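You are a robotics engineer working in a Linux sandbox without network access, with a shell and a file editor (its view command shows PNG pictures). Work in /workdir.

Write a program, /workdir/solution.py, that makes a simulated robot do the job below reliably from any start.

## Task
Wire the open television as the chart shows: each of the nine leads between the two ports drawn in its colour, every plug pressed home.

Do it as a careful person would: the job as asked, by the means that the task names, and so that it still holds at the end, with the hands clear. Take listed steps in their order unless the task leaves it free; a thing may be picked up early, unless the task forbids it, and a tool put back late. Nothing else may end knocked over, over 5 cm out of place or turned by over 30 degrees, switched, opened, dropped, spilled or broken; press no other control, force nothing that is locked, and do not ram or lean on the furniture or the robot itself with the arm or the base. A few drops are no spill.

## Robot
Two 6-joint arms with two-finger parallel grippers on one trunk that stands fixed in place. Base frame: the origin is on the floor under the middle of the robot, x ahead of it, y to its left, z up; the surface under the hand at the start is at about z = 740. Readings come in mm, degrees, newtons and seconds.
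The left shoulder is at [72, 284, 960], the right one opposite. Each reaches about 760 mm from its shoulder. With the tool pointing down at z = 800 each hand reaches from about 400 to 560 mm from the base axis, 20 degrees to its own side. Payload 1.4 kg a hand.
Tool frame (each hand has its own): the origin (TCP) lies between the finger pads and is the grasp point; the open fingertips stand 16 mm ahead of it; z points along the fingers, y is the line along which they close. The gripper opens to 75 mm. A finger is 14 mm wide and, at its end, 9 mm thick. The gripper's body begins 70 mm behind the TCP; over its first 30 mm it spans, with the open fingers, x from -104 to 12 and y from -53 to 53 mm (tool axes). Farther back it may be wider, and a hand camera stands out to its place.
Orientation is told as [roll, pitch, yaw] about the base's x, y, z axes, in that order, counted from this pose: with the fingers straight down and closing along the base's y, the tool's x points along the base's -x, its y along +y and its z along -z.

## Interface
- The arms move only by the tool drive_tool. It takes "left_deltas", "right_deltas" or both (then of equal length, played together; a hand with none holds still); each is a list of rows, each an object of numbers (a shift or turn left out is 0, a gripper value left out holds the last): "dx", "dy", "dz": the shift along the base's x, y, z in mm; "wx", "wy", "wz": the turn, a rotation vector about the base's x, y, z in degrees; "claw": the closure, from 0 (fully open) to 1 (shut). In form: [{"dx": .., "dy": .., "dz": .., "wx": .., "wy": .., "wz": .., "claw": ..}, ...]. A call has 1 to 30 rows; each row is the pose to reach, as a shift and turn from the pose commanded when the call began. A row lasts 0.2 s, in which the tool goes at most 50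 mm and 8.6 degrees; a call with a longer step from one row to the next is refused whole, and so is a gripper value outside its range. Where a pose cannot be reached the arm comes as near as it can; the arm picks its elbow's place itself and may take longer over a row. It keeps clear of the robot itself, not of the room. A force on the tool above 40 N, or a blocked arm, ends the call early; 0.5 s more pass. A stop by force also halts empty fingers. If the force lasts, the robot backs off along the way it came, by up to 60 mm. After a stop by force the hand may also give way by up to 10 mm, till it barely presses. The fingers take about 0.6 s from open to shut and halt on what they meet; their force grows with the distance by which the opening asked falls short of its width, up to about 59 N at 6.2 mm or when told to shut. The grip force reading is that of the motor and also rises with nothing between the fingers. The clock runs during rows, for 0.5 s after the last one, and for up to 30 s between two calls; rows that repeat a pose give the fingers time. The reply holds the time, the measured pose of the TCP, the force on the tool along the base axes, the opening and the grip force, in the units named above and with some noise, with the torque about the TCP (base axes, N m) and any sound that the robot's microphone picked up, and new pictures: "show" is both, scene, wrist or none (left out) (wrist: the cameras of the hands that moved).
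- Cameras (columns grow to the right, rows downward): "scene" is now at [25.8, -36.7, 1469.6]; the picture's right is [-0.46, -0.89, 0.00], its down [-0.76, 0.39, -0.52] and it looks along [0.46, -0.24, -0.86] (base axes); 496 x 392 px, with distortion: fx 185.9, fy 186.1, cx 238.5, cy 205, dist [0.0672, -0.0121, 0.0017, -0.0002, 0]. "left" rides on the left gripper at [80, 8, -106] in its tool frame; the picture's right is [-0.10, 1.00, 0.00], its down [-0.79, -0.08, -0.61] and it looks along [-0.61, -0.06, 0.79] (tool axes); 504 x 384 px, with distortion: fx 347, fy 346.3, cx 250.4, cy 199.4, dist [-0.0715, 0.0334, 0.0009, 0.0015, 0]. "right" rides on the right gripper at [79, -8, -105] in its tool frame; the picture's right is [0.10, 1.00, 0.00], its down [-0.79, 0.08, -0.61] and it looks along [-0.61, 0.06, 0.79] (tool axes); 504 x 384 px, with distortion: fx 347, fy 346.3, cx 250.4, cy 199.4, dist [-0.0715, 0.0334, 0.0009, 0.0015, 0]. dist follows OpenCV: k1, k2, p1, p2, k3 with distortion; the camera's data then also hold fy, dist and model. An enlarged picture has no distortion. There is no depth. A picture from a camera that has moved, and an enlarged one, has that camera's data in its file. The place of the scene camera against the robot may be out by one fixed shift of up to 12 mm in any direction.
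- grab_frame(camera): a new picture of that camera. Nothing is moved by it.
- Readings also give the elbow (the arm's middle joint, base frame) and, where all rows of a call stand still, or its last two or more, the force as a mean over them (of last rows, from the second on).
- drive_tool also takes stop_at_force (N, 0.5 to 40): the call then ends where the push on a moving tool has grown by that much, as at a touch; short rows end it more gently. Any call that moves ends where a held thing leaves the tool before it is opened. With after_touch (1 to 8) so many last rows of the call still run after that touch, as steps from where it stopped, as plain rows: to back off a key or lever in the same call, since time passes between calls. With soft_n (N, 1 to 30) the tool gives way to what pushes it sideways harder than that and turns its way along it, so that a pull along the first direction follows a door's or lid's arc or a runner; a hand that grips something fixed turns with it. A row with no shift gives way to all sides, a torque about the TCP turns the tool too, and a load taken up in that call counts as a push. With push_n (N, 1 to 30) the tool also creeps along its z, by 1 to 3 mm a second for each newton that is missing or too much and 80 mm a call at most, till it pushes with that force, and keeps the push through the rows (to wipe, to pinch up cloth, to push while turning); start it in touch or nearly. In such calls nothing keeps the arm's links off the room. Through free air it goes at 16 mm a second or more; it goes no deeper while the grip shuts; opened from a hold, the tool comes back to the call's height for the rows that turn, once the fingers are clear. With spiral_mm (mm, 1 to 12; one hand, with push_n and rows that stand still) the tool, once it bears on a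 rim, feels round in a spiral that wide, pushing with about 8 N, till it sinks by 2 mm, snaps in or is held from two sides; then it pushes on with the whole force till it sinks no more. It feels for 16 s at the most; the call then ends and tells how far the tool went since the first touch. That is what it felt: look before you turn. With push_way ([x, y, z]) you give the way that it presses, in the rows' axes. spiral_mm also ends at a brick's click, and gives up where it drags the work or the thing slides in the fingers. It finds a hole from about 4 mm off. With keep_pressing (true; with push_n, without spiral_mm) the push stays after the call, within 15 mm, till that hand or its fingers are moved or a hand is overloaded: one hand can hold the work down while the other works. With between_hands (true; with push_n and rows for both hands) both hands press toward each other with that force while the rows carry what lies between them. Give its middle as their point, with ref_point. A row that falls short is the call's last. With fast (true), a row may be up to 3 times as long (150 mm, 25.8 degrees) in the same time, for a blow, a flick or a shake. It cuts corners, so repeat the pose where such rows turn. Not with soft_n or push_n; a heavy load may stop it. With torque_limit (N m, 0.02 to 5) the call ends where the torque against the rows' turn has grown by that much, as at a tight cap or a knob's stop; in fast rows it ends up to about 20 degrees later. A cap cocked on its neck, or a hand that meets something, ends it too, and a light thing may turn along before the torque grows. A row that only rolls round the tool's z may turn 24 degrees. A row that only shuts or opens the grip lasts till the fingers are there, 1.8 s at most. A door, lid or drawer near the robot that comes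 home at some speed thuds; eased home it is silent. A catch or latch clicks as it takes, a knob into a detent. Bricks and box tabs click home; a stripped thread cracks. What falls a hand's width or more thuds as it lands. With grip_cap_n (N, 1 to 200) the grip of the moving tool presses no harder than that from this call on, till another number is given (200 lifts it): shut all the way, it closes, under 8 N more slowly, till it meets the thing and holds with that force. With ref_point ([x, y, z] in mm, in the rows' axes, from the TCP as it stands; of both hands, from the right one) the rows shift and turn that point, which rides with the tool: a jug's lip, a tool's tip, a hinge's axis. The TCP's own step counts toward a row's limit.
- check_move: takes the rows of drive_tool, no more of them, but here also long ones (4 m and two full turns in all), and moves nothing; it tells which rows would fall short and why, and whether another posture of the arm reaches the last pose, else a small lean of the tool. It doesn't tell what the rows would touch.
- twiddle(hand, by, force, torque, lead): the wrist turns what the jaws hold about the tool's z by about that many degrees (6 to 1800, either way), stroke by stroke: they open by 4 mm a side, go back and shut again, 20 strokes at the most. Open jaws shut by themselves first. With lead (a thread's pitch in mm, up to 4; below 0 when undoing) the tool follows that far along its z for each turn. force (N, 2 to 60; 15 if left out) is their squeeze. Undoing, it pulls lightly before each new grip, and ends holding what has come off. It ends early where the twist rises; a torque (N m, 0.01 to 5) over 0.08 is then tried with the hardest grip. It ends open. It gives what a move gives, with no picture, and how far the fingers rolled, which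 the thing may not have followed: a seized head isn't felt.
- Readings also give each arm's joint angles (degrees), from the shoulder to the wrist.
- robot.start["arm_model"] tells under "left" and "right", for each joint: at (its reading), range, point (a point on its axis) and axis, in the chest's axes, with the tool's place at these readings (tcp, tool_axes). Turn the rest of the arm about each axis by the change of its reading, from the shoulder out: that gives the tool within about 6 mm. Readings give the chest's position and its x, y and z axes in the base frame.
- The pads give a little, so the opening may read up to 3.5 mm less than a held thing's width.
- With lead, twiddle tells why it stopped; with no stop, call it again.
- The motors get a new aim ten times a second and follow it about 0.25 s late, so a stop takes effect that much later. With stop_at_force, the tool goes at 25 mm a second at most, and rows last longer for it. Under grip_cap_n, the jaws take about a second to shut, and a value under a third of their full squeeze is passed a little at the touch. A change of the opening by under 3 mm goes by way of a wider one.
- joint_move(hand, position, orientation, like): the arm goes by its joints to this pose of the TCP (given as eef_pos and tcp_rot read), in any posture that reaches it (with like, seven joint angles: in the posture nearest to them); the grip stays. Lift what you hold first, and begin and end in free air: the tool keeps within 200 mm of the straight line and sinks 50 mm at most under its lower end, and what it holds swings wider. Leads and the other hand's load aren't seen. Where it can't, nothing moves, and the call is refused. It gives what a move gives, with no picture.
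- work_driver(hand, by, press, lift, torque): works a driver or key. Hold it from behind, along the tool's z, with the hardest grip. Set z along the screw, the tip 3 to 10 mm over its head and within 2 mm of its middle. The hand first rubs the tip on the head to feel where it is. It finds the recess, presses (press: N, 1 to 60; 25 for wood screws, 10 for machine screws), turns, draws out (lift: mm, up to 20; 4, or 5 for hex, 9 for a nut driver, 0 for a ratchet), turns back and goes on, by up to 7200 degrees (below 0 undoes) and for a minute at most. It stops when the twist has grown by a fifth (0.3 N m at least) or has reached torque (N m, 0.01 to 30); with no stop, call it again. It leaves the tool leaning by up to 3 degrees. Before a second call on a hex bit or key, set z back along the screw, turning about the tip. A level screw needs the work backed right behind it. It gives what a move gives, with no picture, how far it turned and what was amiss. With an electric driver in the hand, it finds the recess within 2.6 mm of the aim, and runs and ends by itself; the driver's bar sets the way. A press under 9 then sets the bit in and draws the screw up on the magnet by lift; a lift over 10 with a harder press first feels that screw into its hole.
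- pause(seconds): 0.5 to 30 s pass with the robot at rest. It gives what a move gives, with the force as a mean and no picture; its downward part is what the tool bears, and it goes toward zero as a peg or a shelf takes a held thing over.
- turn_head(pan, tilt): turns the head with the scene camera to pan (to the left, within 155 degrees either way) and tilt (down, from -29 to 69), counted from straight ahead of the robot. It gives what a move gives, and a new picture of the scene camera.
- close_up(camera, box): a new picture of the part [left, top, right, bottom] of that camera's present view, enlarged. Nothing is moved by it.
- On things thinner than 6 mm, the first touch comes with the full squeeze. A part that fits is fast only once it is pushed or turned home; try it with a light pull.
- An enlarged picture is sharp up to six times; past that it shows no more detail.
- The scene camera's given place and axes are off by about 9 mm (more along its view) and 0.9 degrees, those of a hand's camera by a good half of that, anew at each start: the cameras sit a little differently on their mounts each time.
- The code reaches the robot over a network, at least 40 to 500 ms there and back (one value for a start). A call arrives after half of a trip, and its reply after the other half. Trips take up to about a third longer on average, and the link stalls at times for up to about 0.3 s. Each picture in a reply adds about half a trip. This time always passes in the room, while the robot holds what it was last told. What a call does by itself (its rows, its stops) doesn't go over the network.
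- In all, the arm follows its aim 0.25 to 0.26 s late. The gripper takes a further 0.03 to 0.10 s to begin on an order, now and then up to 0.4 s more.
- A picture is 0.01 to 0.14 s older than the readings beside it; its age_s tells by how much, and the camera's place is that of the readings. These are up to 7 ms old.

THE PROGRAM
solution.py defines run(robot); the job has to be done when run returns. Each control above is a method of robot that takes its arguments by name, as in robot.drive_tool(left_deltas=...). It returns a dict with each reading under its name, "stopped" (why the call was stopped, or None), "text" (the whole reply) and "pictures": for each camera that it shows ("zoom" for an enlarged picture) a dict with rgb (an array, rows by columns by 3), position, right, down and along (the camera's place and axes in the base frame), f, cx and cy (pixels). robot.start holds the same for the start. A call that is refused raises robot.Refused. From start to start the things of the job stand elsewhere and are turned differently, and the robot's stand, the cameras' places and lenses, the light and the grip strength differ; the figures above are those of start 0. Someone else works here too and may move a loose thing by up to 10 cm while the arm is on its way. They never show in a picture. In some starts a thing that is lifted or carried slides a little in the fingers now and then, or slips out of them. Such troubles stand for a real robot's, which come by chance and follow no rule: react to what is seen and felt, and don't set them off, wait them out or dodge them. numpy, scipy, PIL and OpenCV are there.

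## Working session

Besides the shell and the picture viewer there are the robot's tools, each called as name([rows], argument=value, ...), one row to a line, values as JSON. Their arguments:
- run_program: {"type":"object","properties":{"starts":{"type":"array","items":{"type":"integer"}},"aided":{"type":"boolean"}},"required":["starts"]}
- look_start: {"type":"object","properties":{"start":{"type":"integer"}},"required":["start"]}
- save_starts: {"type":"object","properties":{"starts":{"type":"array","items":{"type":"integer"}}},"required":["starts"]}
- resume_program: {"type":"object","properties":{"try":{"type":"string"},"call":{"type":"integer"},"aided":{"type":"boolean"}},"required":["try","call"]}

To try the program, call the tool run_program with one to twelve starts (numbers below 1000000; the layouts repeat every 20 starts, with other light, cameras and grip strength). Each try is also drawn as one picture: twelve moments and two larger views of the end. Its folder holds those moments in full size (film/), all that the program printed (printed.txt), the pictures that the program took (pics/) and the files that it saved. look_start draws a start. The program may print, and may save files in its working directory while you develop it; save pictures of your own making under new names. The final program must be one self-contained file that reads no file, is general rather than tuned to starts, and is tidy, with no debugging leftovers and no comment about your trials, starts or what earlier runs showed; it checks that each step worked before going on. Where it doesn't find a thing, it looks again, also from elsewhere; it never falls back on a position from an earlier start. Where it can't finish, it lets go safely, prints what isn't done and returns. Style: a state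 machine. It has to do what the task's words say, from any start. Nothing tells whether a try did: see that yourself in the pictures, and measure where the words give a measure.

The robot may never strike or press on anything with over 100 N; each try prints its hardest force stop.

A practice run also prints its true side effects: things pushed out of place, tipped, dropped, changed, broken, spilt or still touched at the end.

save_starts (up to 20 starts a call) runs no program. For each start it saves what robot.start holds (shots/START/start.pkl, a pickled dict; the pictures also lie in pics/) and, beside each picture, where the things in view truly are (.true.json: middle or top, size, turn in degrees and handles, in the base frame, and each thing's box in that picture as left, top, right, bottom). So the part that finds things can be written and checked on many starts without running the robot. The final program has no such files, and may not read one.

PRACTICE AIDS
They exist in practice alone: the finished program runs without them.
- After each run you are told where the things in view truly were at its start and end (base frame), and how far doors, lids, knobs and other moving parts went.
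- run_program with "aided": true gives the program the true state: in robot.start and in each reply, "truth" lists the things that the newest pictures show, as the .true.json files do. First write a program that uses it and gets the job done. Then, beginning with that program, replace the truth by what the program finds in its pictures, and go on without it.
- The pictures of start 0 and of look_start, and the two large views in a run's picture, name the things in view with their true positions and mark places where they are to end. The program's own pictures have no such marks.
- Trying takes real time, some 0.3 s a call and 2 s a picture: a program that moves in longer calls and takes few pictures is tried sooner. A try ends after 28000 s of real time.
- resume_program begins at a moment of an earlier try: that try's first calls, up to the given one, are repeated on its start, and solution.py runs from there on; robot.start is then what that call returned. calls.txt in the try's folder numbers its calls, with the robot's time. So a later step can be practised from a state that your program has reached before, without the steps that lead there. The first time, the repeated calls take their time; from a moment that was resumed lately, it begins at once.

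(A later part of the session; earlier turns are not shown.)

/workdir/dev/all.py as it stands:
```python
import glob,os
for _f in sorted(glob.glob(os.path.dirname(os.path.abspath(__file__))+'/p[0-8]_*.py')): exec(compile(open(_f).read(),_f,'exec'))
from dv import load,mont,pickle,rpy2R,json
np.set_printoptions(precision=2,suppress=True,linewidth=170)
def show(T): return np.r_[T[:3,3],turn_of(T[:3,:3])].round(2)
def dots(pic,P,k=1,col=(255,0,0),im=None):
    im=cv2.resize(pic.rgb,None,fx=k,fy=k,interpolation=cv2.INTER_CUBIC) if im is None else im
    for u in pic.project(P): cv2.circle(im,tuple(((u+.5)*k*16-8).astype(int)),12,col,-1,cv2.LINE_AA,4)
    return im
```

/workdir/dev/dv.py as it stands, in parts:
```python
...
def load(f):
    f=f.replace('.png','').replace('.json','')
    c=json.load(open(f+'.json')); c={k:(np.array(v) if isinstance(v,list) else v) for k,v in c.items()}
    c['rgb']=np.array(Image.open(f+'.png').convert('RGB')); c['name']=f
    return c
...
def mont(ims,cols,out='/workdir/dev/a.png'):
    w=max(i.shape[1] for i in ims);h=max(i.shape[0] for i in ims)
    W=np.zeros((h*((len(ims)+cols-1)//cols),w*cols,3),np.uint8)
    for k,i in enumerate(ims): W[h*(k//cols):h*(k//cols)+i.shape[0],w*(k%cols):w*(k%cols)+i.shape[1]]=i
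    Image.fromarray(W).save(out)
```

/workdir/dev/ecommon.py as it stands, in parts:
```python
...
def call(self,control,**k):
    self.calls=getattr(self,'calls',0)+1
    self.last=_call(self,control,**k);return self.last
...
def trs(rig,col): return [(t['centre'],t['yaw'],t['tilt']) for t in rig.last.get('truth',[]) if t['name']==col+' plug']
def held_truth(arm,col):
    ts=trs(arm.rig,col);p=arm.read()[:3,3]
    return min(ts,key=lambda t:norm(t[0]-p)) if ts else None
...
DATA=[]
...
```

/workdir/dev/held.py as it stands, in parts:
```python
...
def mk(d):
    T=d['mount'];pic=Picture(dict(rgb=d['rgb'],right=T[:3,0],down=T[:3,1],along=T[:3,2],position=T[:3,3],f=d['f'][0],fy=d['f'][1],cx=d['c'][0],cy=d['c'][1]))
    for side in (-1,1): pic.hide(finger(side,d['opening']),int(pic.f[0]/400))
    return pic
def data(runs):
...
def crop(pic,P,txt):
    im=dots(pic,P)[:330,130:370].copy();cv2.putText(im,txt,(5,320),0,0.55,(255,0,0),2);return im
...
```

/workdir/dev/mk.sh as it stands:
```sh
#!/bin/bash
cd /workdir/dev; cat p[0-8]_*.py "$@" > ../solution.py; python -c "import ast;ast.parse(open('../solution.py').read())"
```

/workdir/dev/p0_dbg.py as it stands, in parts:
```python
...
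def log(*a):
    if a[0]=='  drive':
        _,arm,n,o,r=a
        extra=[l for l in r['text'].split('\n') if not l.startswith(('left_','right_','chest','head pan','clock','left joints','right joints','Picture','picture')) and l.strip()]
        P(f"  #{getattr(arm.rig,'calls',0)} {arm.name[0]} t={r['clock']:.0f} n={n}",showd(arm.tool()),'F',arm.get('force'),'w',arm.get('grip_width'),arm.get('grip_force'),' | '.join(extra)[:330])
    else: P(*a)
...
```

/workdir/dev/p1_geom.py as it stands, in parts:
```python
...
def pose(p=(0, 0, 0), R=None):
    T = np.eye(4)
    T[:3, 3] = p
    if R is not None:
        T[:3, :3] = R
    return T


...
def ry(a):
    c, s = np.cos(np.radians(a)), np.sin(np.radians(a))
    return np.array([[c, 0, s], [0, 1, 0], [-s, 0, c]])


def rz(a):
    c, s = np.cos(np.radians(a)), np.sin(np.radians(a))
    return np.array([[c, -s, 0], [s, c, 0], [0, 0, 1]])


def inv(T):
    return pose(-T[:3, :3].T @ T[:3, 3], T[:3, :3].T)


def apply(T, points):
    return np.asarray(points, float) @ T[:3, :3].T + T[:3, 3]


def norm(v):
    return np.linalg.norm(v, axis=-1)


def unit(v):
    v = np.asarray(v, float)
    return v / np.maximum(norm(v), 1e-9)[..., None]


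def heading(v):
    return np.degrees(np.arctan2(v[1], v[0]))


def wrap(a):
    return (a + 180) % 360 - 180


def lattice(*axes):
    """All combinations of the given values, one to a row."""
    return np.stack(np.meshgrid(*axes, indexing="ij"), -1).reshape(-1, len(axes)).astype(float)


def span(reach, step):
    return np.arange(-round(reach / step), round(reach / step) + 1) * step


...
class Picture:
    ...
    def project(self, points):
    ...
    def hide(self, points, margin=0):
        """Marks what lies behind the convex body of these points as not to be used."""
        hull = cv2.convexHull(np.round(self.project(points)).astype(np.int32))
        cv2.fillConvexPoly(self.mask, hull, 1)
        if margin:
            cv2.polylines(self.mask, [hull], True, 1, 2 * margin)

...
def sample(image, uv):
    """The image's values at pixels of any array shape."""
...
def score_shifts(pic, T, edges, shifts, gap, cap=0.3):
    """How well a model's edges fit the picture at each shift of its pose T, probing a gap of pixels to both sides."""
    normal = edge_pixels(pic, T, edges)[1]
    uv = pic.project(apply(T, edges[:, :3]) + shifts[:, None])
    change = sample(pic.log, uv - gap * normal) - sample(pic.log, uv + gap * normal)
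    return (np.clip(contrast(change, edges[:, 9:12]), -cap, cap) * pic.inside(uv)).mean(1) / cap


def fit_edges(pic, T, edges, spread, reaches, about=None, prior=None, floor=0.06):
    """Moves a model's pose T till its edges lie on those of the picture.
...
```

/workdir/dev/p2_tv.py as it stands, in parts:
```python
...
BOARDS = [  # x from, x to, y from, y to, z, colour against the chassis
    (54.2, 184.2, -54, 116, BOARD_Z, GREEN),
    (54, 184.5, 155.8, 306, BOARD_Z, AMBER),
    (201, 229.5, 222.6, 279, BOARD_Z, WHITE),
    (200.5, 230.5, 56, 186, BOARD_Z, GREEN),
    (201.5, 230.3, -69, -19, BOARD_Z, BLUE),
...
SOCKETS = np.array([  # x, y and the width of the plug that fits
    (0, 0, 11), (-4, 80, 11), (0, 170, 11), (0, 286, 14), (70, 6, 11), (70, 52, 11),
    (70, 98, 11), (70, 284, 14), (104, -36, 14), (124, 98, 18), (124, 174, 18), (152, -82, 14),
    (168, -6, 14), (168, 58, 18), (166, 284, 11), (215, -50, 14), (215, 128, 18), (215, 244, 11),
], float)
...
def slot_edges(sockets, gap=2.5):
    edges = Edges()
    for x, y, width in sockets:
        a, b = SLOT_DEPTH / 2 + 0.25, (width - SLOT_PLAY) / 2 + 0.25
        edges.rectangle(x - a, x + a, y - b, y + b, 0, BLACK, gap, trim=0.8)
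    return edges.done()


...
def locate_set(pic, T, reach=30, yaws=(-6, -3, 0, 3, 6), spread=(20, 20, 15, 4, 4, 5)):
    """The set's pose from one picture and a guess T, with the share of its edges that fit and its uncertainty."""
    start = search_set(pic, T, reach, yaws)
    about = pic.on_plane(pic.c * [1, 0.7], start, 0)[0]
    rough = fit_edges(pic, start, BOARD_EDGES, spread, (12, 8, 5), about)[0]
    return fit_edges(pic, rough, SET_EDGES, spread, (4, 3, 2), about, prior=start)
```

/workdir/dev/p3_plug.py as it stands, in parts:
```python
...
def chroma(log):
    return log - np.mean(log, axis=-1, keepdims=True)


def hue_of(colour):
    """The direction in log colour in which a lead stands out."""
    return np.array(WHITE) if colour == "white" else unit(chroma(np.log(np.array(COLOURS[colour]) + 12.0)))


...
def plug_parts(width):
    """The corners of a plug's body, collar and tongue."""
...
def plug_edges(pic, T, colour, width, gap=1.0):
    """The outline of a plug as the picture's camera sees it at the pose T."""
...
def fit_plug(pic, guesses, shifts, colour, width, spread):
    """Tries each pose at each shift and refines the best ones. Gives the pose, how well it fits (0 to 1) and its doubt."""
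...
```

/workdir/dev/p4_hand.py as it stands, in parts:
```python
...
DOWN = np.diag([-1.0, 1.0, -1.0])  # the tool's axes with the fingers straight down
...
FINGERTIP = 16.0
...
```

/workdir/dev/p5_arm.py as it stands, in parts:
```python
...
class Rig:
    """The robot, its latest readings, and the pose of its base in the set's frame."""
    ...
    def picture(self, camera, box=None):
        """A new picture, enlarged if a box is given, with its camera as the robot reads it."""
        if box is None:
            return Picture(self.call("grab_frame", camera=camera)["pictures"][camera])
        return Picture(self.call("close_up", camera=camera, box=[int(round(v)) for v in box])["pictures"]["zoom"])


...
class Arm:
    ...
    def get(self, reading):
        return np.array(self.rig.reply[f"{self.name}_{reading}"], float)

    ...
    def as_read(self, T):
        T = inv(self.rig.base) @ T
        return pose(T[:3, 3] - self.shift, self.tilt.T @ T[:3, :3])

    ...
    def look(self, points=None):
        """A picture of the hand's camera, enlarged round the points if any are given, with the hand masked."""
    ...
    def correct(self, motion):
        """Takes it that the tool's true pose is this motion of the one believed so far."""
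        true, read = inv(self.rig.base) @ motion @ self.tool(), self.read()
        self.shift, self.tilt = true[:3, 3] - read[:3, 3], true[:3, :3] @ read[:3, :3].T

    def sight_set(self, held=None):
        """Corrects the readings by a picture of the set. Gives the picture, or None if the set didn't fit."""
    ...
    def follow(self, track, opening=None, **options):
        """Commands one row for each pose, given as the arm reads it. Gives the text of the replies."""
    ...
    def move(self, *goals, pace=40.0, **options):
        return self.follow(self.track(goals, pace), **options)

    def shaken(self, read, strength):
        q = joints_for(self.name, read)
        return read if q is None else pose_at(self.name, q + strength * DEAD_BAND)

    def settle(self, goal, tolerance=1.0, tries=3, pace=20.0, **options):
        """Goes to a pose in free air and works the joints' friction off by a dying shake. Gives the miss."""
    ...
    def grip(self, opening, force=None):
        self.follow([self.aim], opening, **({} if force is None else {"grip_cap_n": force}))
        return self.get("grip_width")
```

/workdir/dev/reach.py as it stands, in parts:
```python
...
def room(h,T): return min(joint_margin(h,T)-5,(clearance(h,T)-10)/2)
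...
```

```bash
cd /workdir/dev; cat >> p3_plug.py <<'E'


# ---------------------------------------------------------------- a plug between the fingers
# The pads leave it three freedoms: where its pivot lies between them (two), and its angle about their common axis.

PIVOT = 17.0  # from a plug's tip to where it is gripped


def held_pose(pivot, angle):
    """A plug's pose in the tool frame. At an angle of 0 it points along the fingers; above 0, toward the camera's side."""
    return pose(pivot, ry(angle)) @ pose([0, 0, PIVOT])


def pivot_of(held):
    return apply(held, [0, 0, -PIVOT])


def angle_of(held):
    return np.degrees(np.arctan2(held[0, 2], held[2, 2]))


def held_clues(pic, tool, pivot, across, levels, colour, width):
    """How much each level across the camera's view looks like a held plug's tip, its body's front edge, and its back."""
    ys = span(width / 2 - 2.2, 0.25)
    uv = pic.project(apply(tool, pivot + levels[:, None, None] * across + ys[:, None] * [0, 1, 0]))
    patch = cv2.blur(sample(pic.log, uv), (3, 1))

    def beside(image, near, far):
        sums = np.cumsum(np.pad(image, [(far + 1, far)] + [(0, 0)] * (image.ndim - 1), "edge"), 0)
        count, size = len(image), far - near + 1
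        return (sums[size:count + size] - sums[:count]) / size, (sums[-count:] - sums[-count - size:-size]) / size

    back, front = beside(patch, 1, 4)
    step = norm(back - front)
    edge = step / (step + 0.25)
    tint = chroma(patch)
    plain = np.clip(2 - norm(tint) / 0.17, -1, 1) * np.clip((patch.mean(-1) - 3.4) / 0.4, 0.3, 1)
    body = plain if colour == "white" else np.clip(np.minimum(tint @ hue_of(colour) / 0.12 - 1.5, (unit(tint) @ hue_of(colour) - 0.8) / 0.1), -1, 1)
    (plain_back, plain_front), (body_back, body_front) = beside(plain, 1, 12), beside(body, 1, 12)
    tip = edge + (plain_back - plain_front) / 4 + np.minimum(plain_back, 0) / 2
    shoulder = edge + (body_back - body_front) / 4 + (np.minimum(body_back, 0) + np.minimum(plain_front, 0)) / 2
    rear = edge + (body_front - body_back) / 4 + np.minimum(body_front, 0) / 2
    return np.array([tip.mean(1), shoulder.mean(1), rear[:, abs(ys) > min(2.5, width / 2 - 3.2)].mean(1)])


def measure_held(views, held, angles, slide, colour, width):
    """A held plug's pose from views (a picture and the tool's pose each), and how clear it is (0 to 1).

    The pivot's distance from the camera doesn't show, and stays as it is in the guess.
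    """
    pivot = pivot_of(held)
    eye = apply(inv(views[0][1]), views[0][0].eye) * [1, 0, 1]
    ray, distance = unit(pivot - eye), norm(pivot - eye)
    across = np.array([ray[2], 0, -ray[0]])
    levels = span(26, 0.1)
    clues = np.mean([held_clues(pic, tool, pivot, across, levels, colour, width) for pic, tool in views], 0)
    body, collar, tongue = plug_parts(width)
    shifts, best = span(3 * slide, 0.05), (-np.inf, held, 0)
    for angle in angles:
        rays = [apply(held_pose(pivot, angle), part) - eye for part in (tongue, np.vstack([body, collar]))]
        tip, solid = [distance * (r @ across) / (r @ ray) for r in rays]
        score = sum(np.interp(level + shifts, levels, clue) for level, clue in zip((tip.max(), solid.max(), solid.min()), clues)) / 3
        likely = score - 0.03 * (shifts / slide) ** 2
        if likely.max() > best[0]:
            best = likely.max(), held_pose(pivot + shifts[likely.argmax()] * across, angle), score[likely.argmax()]
    return best[1:]
E
cat > held2.py <<'E'
from held import *
ims=[];E=[]
for d in data(['021','025','027']):
    pic=mk(d);c=np.array([-1.5,0,12.3]);t=time.time()
    H,sc=measure_held([(pic,np.eye(4))],held_pose(c,0),np.arange(-10,90,.5),2,d['col'],d['w'])
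    al=angle_of(H)
    print(d['run'],d['n'],d['col'],'%.0f/%.0f'%(d['alpha'],al),'%.1f'%(pivot_of(H)-c)[0],round(sc,2),end=' | ')
    if abs(al-d['alpha'])>4: ims.append(crop(pic,apply(H,plug_edges(pic,H,d['col'],d['w'])[:,:3]),'%d %.0f/%.0f'%(d['n'],d['alpha'],al)))
print(time.time()-t)
mont(ims[::max(1,len(ims)//16)][:16],8)
E
python held2.py
```

```text
021 14 yellow 65/53 1.0 1.04 | 021 20 yellow 65/54 1.0 1.16 | 021 24 yellow 68/61 1.3 0.92 | 021 26 yellow 67/55 0.9 1.02 | 021 28 yellow 67/60 1.1 0.97 | 021 30 yellow 68/54 0.8 0.97 | 021 32 yellow 67/54 0.8 0.96 | 021 34 yellow 64/10 1.5 0.96 | 021 36 yellow 56/6 1.3 0.96 | 021 38 yellow 43/5 -0.2 1.04 | 021 40 yellow 34/3 -1.2 1.03 | 021 45 yellow 26/-2 -3.1 0.96 | 021 47 yellow 21/11 -2.9 1.0 | 021 54 yellow 20/4 -2.7 0.92 | 021 56 yellow 23/68 -2.9 1.16 | 021 58 yellow 23/66 -3.0 1.15 | 021 60 yellow 23/66 -3.0 1.15 | 021 62 yellow 23/66 -3.0 1.15 | 021 64 yellow 23/68 -2.9 1.15 | 021 71 yellow 21/10 -2.9 0.97 | 021 73 yellow 22/66 -3.1 1.14 | 021 75 yellow 23/64 -3.2 1.15 | 021 77 yellow 22/64 -3.2 1.15 | 021 79 yellow 22/64 -3.2 1.14 | 021 81 yellow 22/66 -3.1 1.14 | 021 88 yellow 22/4 -2.9 0.9 | 021 90 yellow 29/4 -3.0 0.95 | 021 92 yellow 32/0 -3.0 0.82 | 021 94 yellow 32/2 -3.0 0.89 | 021 96 yellow 33/6 -2.9 0.9 | 021 98 yellow 30/-4 -3.3 0.91 | 021 103 yellow 22/4 -3.0 0.93 | 021 105 yellow 36/8 -3.0 0.92 | 021 107 yellow 38/8 -3.0 0.92 | 021 109 yellow 38/9 -3.0 0.93 | 021 111 yellow 38/8 -3.0 0.93 | 021 113 yellow 37/7 -3.0 0.92 | 025 13 yellow 65/54 0.7 1.1 | 025 21 yellow 66/13 1.3 1.04 | 025 23 yellow 66/60 1.0 1.1 | 025 25 yellow 65/61 1.0 1.09 | 025 27 yellow 65/61 0.9 1.09 | 025 29 yellow 61/61 0.8 1.14 | 025 31 yellow 53/54 0.0 1.19 | 025 33 yellow 42/40 -0.9 1.16 | 025 36 yellow 42/35 -0.9 1.11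 | 025 48 blue 75/61 -0.8 1.08 | 025 58 blue 73/54 -1.4 1.05 | 025 60 blue 67/55 -1.8 1.12 | 025 62 blue 63/54 -2.1 1.05 | 025 64 blue 56/8 -1.8 0.88 | 025 66 blue 48/60 -2.7 0.92 | 025 68 blue 32/50 -4.6 1.15 | 025 71 blue 30/26 -4.4 0.91 | 025 77 blue 30/21 -4.3 1.09 | 025 79 blue 31/16 -4.2 1.13 | 025 91 brown 80/-6 0.4 0.91 | 025 99 brown 82/0 -0.3 0.88 | 025 101 brown 81/1 -0.3 0.88 | 025 103 brown 81/1 -0.3 0.89 | 025 105 brown 81/1 -0.3 0.89 | 025 107 brown 82/1 -0.3 0.88 | 025 109 brown 81/1 -0.3 0.88 | 025 111 brown 81/1 -0.3 0.89 | 025 113 brown 80/55 -1.3 0.94 | 025 115 brown 80/61 -0.9 0.99 | 025 117 brown 81/2 -0.4 0.91 | 025 119 brown 80/2 -0.4 0.92 | 025 122 brown 80/2 -0.4 0.91 | 025 137 green 80/61 -2.0 1.0 | 025 146 green 100/-10 1.3 0.75 | 025 148 green 100/8 -2.5 0.82 | 027 13 yellow 65/50 2.1 1.1 | 027 25 yellow 73/55 2.3 1.2 | 0.09737658500671387
```

View /workdir/dev/a.png

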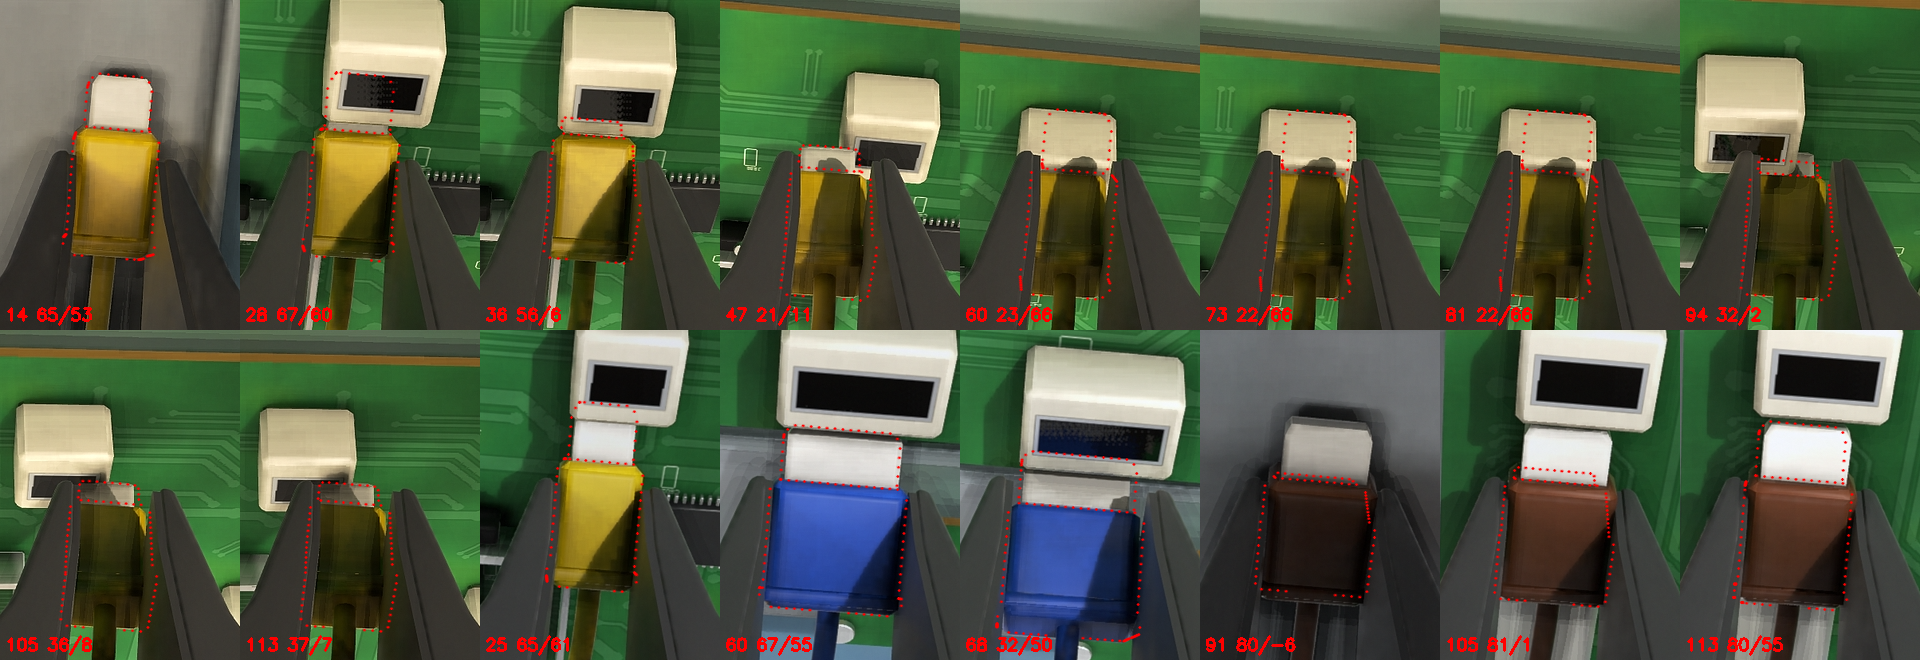

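```bash
cd /workdir/dev; cat >> p2_tv.py <<'E'


CHASSIS = (-27, 237, -100, 332, -15)  # x from, x to, y from, y to, top
TRAY_Z = -44.0
PARTS = np.array([  # what stands up from the boards
    (100, 136, 16, 48, 1), (163, 177, 197, 238, 3), (100, 136, 212, 243, 3), (109, 131, 273, 295, -3),
    (64, 76, 173, 212, 3), (65, 77, 231, 253, -2), (135, 161, -50, -30, -4),
] + [(x - 6.5, x + 6.5, y - w / 2 - 1, y + w / 2 + 1, 0) for x, y, w in SOCKETS])
FLOORS = np.array([CHASSIS] + [board[:5] for board in BOARDS])


def top_of(boxes, points, margin=0.0):
    """The height of the highest box under each point."""
    x, y = np.asarray(points)[..., 0, None], np.asarray(points)[..., 1, None]
    over = (x > boxes[:, 0] - margin) & (x < boxes[:, 1] + margin) & (y > boxes[:, 2] - margin) & (y < boxes[:, 3] + margin)
    return np.where(over, boxes[:, 4], TRAY_Z).max(-1)


def mouth(socket):
    return SOCKETS[socket] * [1, 1, 0]
E
sed -i 's/^PIVOT = 17.0/PIVOT = 17.5/' p3_plug.py
cat > p6_work.py <<'E'


# ---------------------------------------------------------------- handling a plug

PAD = np.array([0.0, 0.0, 12.0])  # where between the fingers a plug is held
TIP_CORNERS = lattice([-7.3, 7.3], [0], [FINGERTIP])
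LEANS = np.arange(-40, 31, 5)  # above 0 the fingers point toward the speakers' edge


def grasp_pose(plug, lean, facing, floor):
    """The tool's pose for taking a plug by its sides, with the tongue toward the camera's side (facing 1) or away (-1)."""
    R = rz(heading(-facing * plug[:3, 2])) @ ry(lean) @ DOWN
    T = pose(apply(plug, [0, 0, -PIVOT]) - R @ PAD, R)
    return pose([0, 0, max(floor - apply(T, TIP_CORNERS)[:, 2].min(), 0)]) @ T


def upright(held, tip):
    """The tool's pose that holds the plug straight down with its tip at a point."""
    return pose(tip, DOWN) @ inv(held)


def leans_at(arm, socket):
    """The leans with which an arm can work at a socket."""
    def fits(lean):
        return all(arm.room(pose(mouth(socket) + p, ry(lean) @ DOWN) @ pose(-PAD)) > 1 for p in ([-10, 0, 7], [10, 0, 7], [0, 0, 40]))
    return np.array([lean for lean in LEANS if fits(lean)])


def push_upright(arm, held, socket, lean, end, lead):
    """Turns a lightly held plug by pushing its tongue against a socket's wall, till it has the tilt `end`.

    The command runs ahead by `lead`, as the arm gives way.
    """
    R, tilt = ry(lean) @ DOWN, angle_of(held) + lean
    side = np.sign(tilt)

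    def place(tilt, ahead, up=0.0):
        s, c = np.sin(np.radians(tilt)), np.cos(np.radians(tilt))
        centre = [side * (6.5 + 2.3 * c + (PIVOT - 1) * s - ahead), 0, PIVOT * c - 8 + up]
        return pose(mouth(socket) + centre - R @ pivot_of(held), R)

    arm.move(place(abs(tilt), -5, 22))
    arm.sight_set(held)
    arm.settle(place(abs(tilt), -4), 2.5, 2)
    arc = [place(t, lead) for t in np.linspace(abs(tilt), end, 5)]
    arm.move(*arc, arc[-1], pace=3)
    arm.move(place(end, -4, 1), place(end, -4, 22), pace=10)


def view_held(arm, held):
    """An enlarged picture of the held plug, with the tool's pose."""
    pic = arm.look(apply(arm.tool() @ pose(pivot_of(held), ry(-35)), lattice([-17, 22], [-14, 14], [0])))
    return pic, pic.T @ inv(arm.mount)


def sight_slot(arm, held, socket):
    """Corrects the readings by an enlarged picture of the slot under the held plug. Tells whether it was seen."""
    pic = arm.look(mouth(socket) + lattice([-12, 12], [-13, 13], [0]))
    for part in plug_parts(SOCKETS[socket, 2]):
        pic.hide(apply(arm.tool() @ held, part), 5)
    ray = unit(mouth(socket) - pic.eye)
    frame = pose(mouth(socket), np.column_stack([unit(np.cross([0, 1, 0], ray)), unit(np.cross(ray, np.cross([0, 1, 0], ray))), ray]))
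    edges = slot_edges(SOCKETS[[socket]], 0.5)
    edges = np.c_[apply(inv(frame), edges[:, :3]), edges[:, 3:6] @ frame[:3, :3], edges[:, 6:9] @ frame[:3, :3], edges[:, 9:]]
    shifts = lattice(span(5, 0.25), span(5, 0.25), [0]) @ frame[:3, :3].T
    start = pose(shifts[score_shifts(pic, frame, edges, shifts, 6, 1.0).argmax()]) @ frame
    T, share, _ = fit_edges(pic, start, edges, (3, 3, 0, 0, 0, 0), (8, 5, 4), floor=0.1)
    log("   slot", (frame[:3, 3] - T[:3, 3]).round(2), round(share, 2))
    if share > 0.5:
        arm.correct(frame @ inv(T))
    return share > 0.5


def tip_of(arm, held):
    return apply(arm.tool() @ held, [0, 0, 0])


def wiggle(arm, poses, strength=1.4):
    """Goes slowly through the poses, shaking the joints so that their friction doesn't lead the tool astray."""
    track = [arm.as_read(T) for T in poses]
    return arm.follow([arm.shaken(T, strength * (-1) ** k) for k, T in enumerate(track)] + track[-1:])
E
cat > e20.py <<'E'
TRAYS={0:(388,-165),2:(391,-218),3:(382,-165),4:(350,-215),5:(407,-176),7:(346,-215),9:(338,-165),11:(401,-225),12:(393,-123),13:(340,-167),14:(336,-171),17:(334,-169),18:(347,-130),19:(338,-115)}
ORDER='yellow blue brown green white pink purple red orange'.split()
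def layout(things):
    t=[t for t in things if t['name']=='yellow lead'][0]
    return min(TRAYS,key=lambda k:norm(np.array(TRAYS[k])-t['centre'][:2])),t
def tray_plug(rig,things,col,far):
    t=[t for t in things if t['name']=='yellow plug'][0];y=layout(things)[1];R=rz(t['yaw']+90)
    c=np.array(y['centre'])+R@[113*(1 if far else -1),-35*ORDER.index(col),2];a=R@[1 if far else -1,0,0]
    return rig.base@pose(c+12*a,rz(heading(-a))@ry(-90))
def alpha_true(arm,col,expect):
    t=held_truth(arm,col)
    if t is None: return expect,None
    z=(inv(arm.rig.base)@arm.tool())[:3,2];lean=np.degrees(np.arctan2(-arm.tool()[0,2],-arm.tool()[2,2]))
    return min([t[2]-lean,-t[2]-lean],key=lambda a:abs(a-expect)),t
def keep(arm,pic,tool,col,w,H,tag,al,t):
    DATA.append(dict(n=arm.rig.calls,tag=tag,col=col,w=w,H=H,mount=arm.mount,tool=tool,base=arm.rig.base,truth=t,alpha=al,opening=float(arm.get('grip_width')),rgb=pic.rgb,f=pic.f,c=pic.c))
    pickle.dump(DATA,open('data.pkl','wb'))
def check(arm,H,col,w,tag,expect):
    pic,tool=view_held(arm,H);al,t=alpha_true(arm,col,expect);keep(arm,pic,tool,col,w,H,tag,al,t)
    E,sc=measure_held([(pic,tool)],H,np.arange(-20,90,.5),2,col,w)
    log('   held',arm.rig.calls,tag,'true %.0f est %.0f'%(al,angle_of(E)),round(sc,2),t)
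    return al,(pic,tool)
def grab(arm,P,col,w,lean,facing,side=0,fit=True):
    floor=top_of(FLOORS,P[:3,3])
    G=lambda P:grasp_pose(P@pose([0,side,0]),lean,facing,P[2,3]-4.5 if floor<-40 else floor)
    log('grab room',arm.room(G(P)))
    arm.move(pose([0,0,120])@G(P),pose([0,0,50])@G(P),opening=w+8)
    for h,reach in ((50,30),(18,6)):
        pic=arm.look(apply(P,lattice([0],[-reach-12,reach+12],[-24-reach,reach])))
        if fit:
            Gs=[pose(P[:3,3],rz(a)@P[:3,:3]) for a in (-6,0,6)]
            P,sh,d=fit_plug(pic,Gs,lattice(span(reach,1.5),span(reach,1.5),[-8,0,8] if h>20 else [0]),col,w,(10,10,10,3,3,3))
            log('plug',P[:3,3],heading(P[:3,2]),round(sh,2))
        else:
            DATA.append(dict(n=arm.rig.calls,tag='lying',col=col,w=w,P=P,T=pic.T,rgb=pic.rgb,f=pic.f,c=pic.c,mask=pic.mask));arm.sight_set()
        arm.settle(pose([0,0,18 if h>20 else 10])@G(P),2,2)
    flat=abs(P[2,2])<0.2
    arm.move(pose([0,0,-5 if flat else -1])@G(P),pace=5)
    for k in range(3):
        light=float(arm.grip(0,2))
        if arm.get('grip_force')<4: break
        arm.grip(w+5)
    assert light>5
    H=inv(arm.tool())@P;al=angle_of(H)
    if flat:
        T=arm.tool();low=apply(T,TIP_CORNERS)[:,2].min();c=apply(P,[0,0,-PIVOT]);log('floor by touch',low,'by sight',c[2]-4.5);c[2]=low+4.5
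        H=held_pose(apply(inv(T),c)*[1,0,1],al)
    else: H=held_pose(pivot_of(H)*[1,0,1],al)
    log('H',pivot_of(H),al)
    check(arm,H,col,w,'picked',al)
    return H,light
def stand(arm,H,col,w,sock,station):
    L=leans_at(arm,sock);Ls=leans_at(arm,station);lo,hi=max(-L.max(),-3),min(-L.min(),35);want=np.clip(10,lo+5,hi-5);lead=3
    log('leans',L.min(),L.max(),Ls.min(),Ls.max(),'want',want)
    for k in range(7):
        al=angle_of(H)
        if max(lo,want-8)<=al<=min(hi,want+8): return H
        s=np.sign(want-al)*-1;gap=abs(al-want)
        lean=np.clip(s*min(45,gap+15)-al,Ls.min(),Ls.max());t0=s*(al+lean);t1=max(t0-gap,0)
        push_upright(arm,H,station,lean,t1,lead)
        H=held_pose(pivot_of(H),s*t1-lean)
        arm.move(pose(mouth(station)+[4,0,32],ry(np.clip(-angle_of(H),Ls.min(),Ls.max()))@DOWN)@pose(-pivot_of(H)));arm.sight_set(H)
        new,v=check(arm,H,col,w,'push',(al+angle_of(H))/2 if t1<3 else angle_of(H))
        log('PUSH lean %.0f tilt %.0f -> %.0f wanted %.0f lead %.1f'%(lean,t0,s*(new+lean),t1,lead))
        lead=np.clip(lead+0.7*(PIVOT-1)*(np.sin(np.radians(s*(new+lean)))-np.sin(np.radians(t1))),0,12)
        H=held_pose(pivot_of(H),new)
    return None
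def plug_in(arm,H,col,w,sock,mode):
    S=mouth(sock);arm.grip(0,200);views=[]
    for h in (40,12):
        arm.move(upright(H,S+[0,0,h]));arm.sight_set(H);al,v=check(arm,H,col,w,'hover',angle_of(H));views.append(v)
    H,sc=measure_held(views,H,al+span(1,.5),2,col,w);log('H',pivot_of(H),angle_of(H),sc)
    sight_slot(arm,H,sock)
    arm.settle(upright(H,S+[0,4.5,3]),1.5,2)
    wiggle(arm,[upright(H,S+[0,4.5,3-k]) for k in range(1,9)])
    arm.sight_set(H);sight_slot(arm,H,sock)
    tip=tip_of(arm,H);ray=unit(tip-(arm.tool()@arm.mount)[:3,3]);d=-tip[2]/ray[2];log('TOUCH tip',tip-S,'depth',round(d,1))
    H=inv(arm.tool())@pose(d*ray*[1,0,1])@arm.tool()@H;log('H',pivot_of(H))
    for k in range(4):
        if mode==0 or k:
            for j in range(3):
                arm.settle(upright(H,S+[0,0,2]),1,1);sight_slot(arm,H,sock);e=tip_of(arm,H)-S;log('   hover',e.round(2))
                if abs(e[0])<0.7 and abs(e[1])<0.5: break
            t=wiggle(arm,[upright(H,S+[0,0,2-0.6*k]) for k in range(1,17)])
        else:
            e=tip_of(arm,H)-S
            t=wiggle(arm,[upright(H,S+[0,y,-3]) for y in np.r_[np.linspace(4.5,-3,16),0]]+[upright(H,S+[0,0,z]) for z in (-4,-5,-6,-7,-8)])
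        sight_slot(arm,H,sock);e=tip_of(arm,H)-S;log('   down',e.round(1),'snap' in t,held_truth(arm,col))
        if 'snap' not in t and e[2]<-1.5:
            t=wiggle(arm,[upright(H,S+[0,0,-8-1.5*k]) for k in range(1,15)],2);log('   pressed',(tip_of(arm,H)-S).round(1),'snap' in t)
        log('INSERT',k,mode,'snap' in t)
        if 'snap' in t: break
        arm.move(upright(H,S+[0,0,5]));arm.sight_set(H)
    arm.move(upright(H,S+[0,0,-8]));arm.grip(w+18);arm.move(upright(H,S+[0,0,40]),upright(H,S+[0,0,130]),pace=20)
    return 'snap' in t
def lay(arm,H,tip,sock,facing):
    S=mouth(sock);u=unit((tip-S)*[1,1,0]);lean=-facing*10
    def at(p,yaw): return pose(p,rz(yaw)@ry(lean)@DOWN)@pose(-pivot_of(H))
    T=arm.tool();back=unit(-(T@H)[:3,2]*[1,1,0]);yaw=wrap(heading(facing*u));p=apply(T,pivot_of(H));y0=wrap(heading(facing*back))
    goals=[pose([0,0,25])@T,at(p+back*30+[0,0,110],y0),at((p+back*80)*[1,1,0]+[0,0,195],y0),at(tip*[1,1,0]-75*u+[0,0,195],yaw)]
    log('lay room',[round(arm.room(G)) for G in goals]);arm.move(*goals,pace=25)
    D=norm((tip-S)[:2])
    goals=[at(tip+[0,0,r*np.sin(np.radians(a))]-u*r*np.cos(np.radians(a)),yaw) for a,r in ((67,198),(55,205),(40,210),(25,212))]+[at(S+[0,0,35],0)]
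    log('lay room',[round(arm.room(G)) for G in goals]);arm.move(*goals,pace=15)
def other(rig,col,sock):
    ts=[(apply(rig.base,c),y,t) for c,y,t in trs(rig,col)];ts=[t for t in ts if norm(t[0]-mouth(sock))>30]
    return ts[0] if ts else None
JOBS={0:('yellow',1,5,(185,90),0),2:('green',0,4,(175,-90),1),3:('blue',13,16,(-20,20),0),4:('purple',15,12,(20,-30),1),5:('red',6,2,(215,200),0),7:('orange',8,11,(250,100),1),
 9:('white',9,10,(300,60),0),11:('yellow',1,5,(180,135),1),12:('brown',8,11,(260,60),0),13:('pink',4,0,(230,130),1),14:('purple',12,15,(10,120),0),17:('green',4,0,(200,150),1)}
def run(robot):
    rig=Rig(robot);L,R=rig.arms['left'],rig.arms['right'];things=robot.start['truth']
    L.move(pose([300,250,1000],DOWN),pose([100,580,1000],DOWN));R.move(pose([100,-600,1000],DOWN))
    rig.call('turn_head',pan=-5,tilt=62);pic=rig.picture('scene')
    for box in ((130,160,290,286),(240,150,400,276),(190,70,350,196)): rig.picture('scene',box)
    T,share,d=locate_set(pic,pose([270,-20,788]),reach=120,yaws=span(12,3),spread=(20,20,4,1,1,5));log('set',show(T),share);rig.base=inv(T)
    k=layout(things)[0];col,s1,s2,tip,mode=JOBS[k];w=SOCKETS[s1,2];log('layout',k,JOBS[k])
    facing=1 if tip[0]>SOCKETS[s1,0] else -1
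    tip=mouth(s1)+unit(np.r_[tip,0]-mouth(s1))*200;tip[2]=top_of(FLOORS,tip)
    R.move(pose([60,-250,200],DOWN),pose([100,0,140],DOWN));R.sight_set()
    H,light=grab(R,tray_plug(rig,things,col,facing<0),col,w,25 if facing>0 else -35,facing,side=-2*(col=='yellow')*facing)
    hard=mode==1
    if hard: R.grip(0,200)
    lay(R,H,tip,s1,facing);R.sight_set(H)
    al,v=check(R,H,col,w,'carried',angle_of(H));H=held_pose(pivot_of(H),al)
    if hard:
        for o in (-1.5,-0.8,-0.4,0,0.4):
            R.grip(light+o);log('RELAX',o,R.get('grip_width'),R.get('grip_force'))
            if R.get('grip_force')<4: break
    H=stand(R,H,col,w,s1,s1)
    if H is None: return
    if not plug_in(R,H,col,w,s1,mode): return
    R.move(pose(tip*[1,1,0]+[-10,0,140],ry(-15)@DOWN),opening=60);R.sight_set()
    B=other(rig,col,s1);log('B',B,'meant tip',tip)
    if B is None: return
    V=inv(rig.base);sety=heading(V[:3,0]);a=rz(B[1]-sety)@[0,1,0];a=a*np.sign(a@(B[0]-mouth(s1)));P=pose(B[0],rz(heading(-a))@ry(-B[2]+180 if 0 else 0))
    Rm=rz(heading(-a))@ry(B[2]-180);P=pose(B[0],Rm)@pose([0,0,12]);floor=top_of(FLOORS,P[:3,3]);log('B tip',P[:3,3],P[:3,2],floor)
    pic=R.look(apply(P,lattice([0],[-50,50],[-60,40])));DATA.append(dict(n=rig.calls,tag='lying',col=col,w=w,P=P,T=pic.T,rgb=pic.rgb,f=pic.f,c=pic.c,mask=pic.mask))
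    P[2,3]=floor+(4.5 if B[2]>80 else 2)
    lean=[l for l in ((25,20,15,10,5,0,-10,-20) if facing<0 else (-35,-30,-25,-20,-10)) if R.room(grasp_pose(P,l,-facing,floor))>0]
    if not lean: log('no reach');return
    Gs=[pose(P[:3,3],rz(a)@P[:3,:3]) for a in (-6,0,6)]
    P,sh,d=fit_plug(pic,Gs,lattice(span(24,1.5),span(24,1.5),[0]),col,w,(3,10,3,3,3,3));log('B fit',P[:3,3],sh)
    H,light=grab(R,P,col,w,lean[0],-facing)
    T=R.tool();R.move(pose([0,0,50])@T,pose(mouth(s2)+[0,0,50],ry(-10)@DOWN),pace=20);R.sight_set(H)
    al,v=check(R,H,col,w,'carried',angle_of(H));H=held_pose(pivot_of(H),al)
    H=stand(R,H,col,w,s2,s2)
    if H is None: return
    plug_in(R,H,col,w,s2,1-mode);R.move(pose([100,0,170],DOWN));R.look();R.move(pose([60,-350,200],DOWN));rig.picture('scene',(130,160,290,286))
E
./mk.sh ecommon.py e20.py; python - <<'E'
from all import *
print((rz(heading(-np.array([1,0,0.])))@ry(60-180))[:,2], (rz(heading(-np.array([1,0,0.])))@ry(-90))[:,2])
import json
for k in (0,2,3,4,5,7,9,11,12,13,14,17):
    s=json.load(open(f'../shots/{k}/pics/000_scene.true.json'));t=s if isinstance(s,list) else s.get('things',s)
    print(k,[x['name'] for x in t if 'yellow' in x['name']],end=' ')
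E
```

```text
[ 0.87  0.   -0.5 ] [1. 0. 0.]
0 ['yellow lead', 'yellow plug', 'yellow plug'] 2 ['yellow lead', 'yellow plug', 'yellow plug'] 3 ['yellow lead', 'yellow plug', 'yellow plug'] 4 ['yellow lead', 'yellow plug'] 5 ['yellow lead', 'yellow plug', 'yellow plug'] 7 ['yellow lead', 'yellow plug', 'yellow plug'] 9 ['yellow lead', 'yellow plug', 'yellow plug'] 11 ['yellow lead', 'yellow plug', 'yellow plug'] 12 ['yellow lead', 'yellow plug', 'yellow plug'] 13 ['yellow lead', 'yellow plug', 'yellow plug'] 14 ['yellow lead', 'yellow plug'] 17 ['yellow lead', 'yellow plug', 'yellow plug'] 
```

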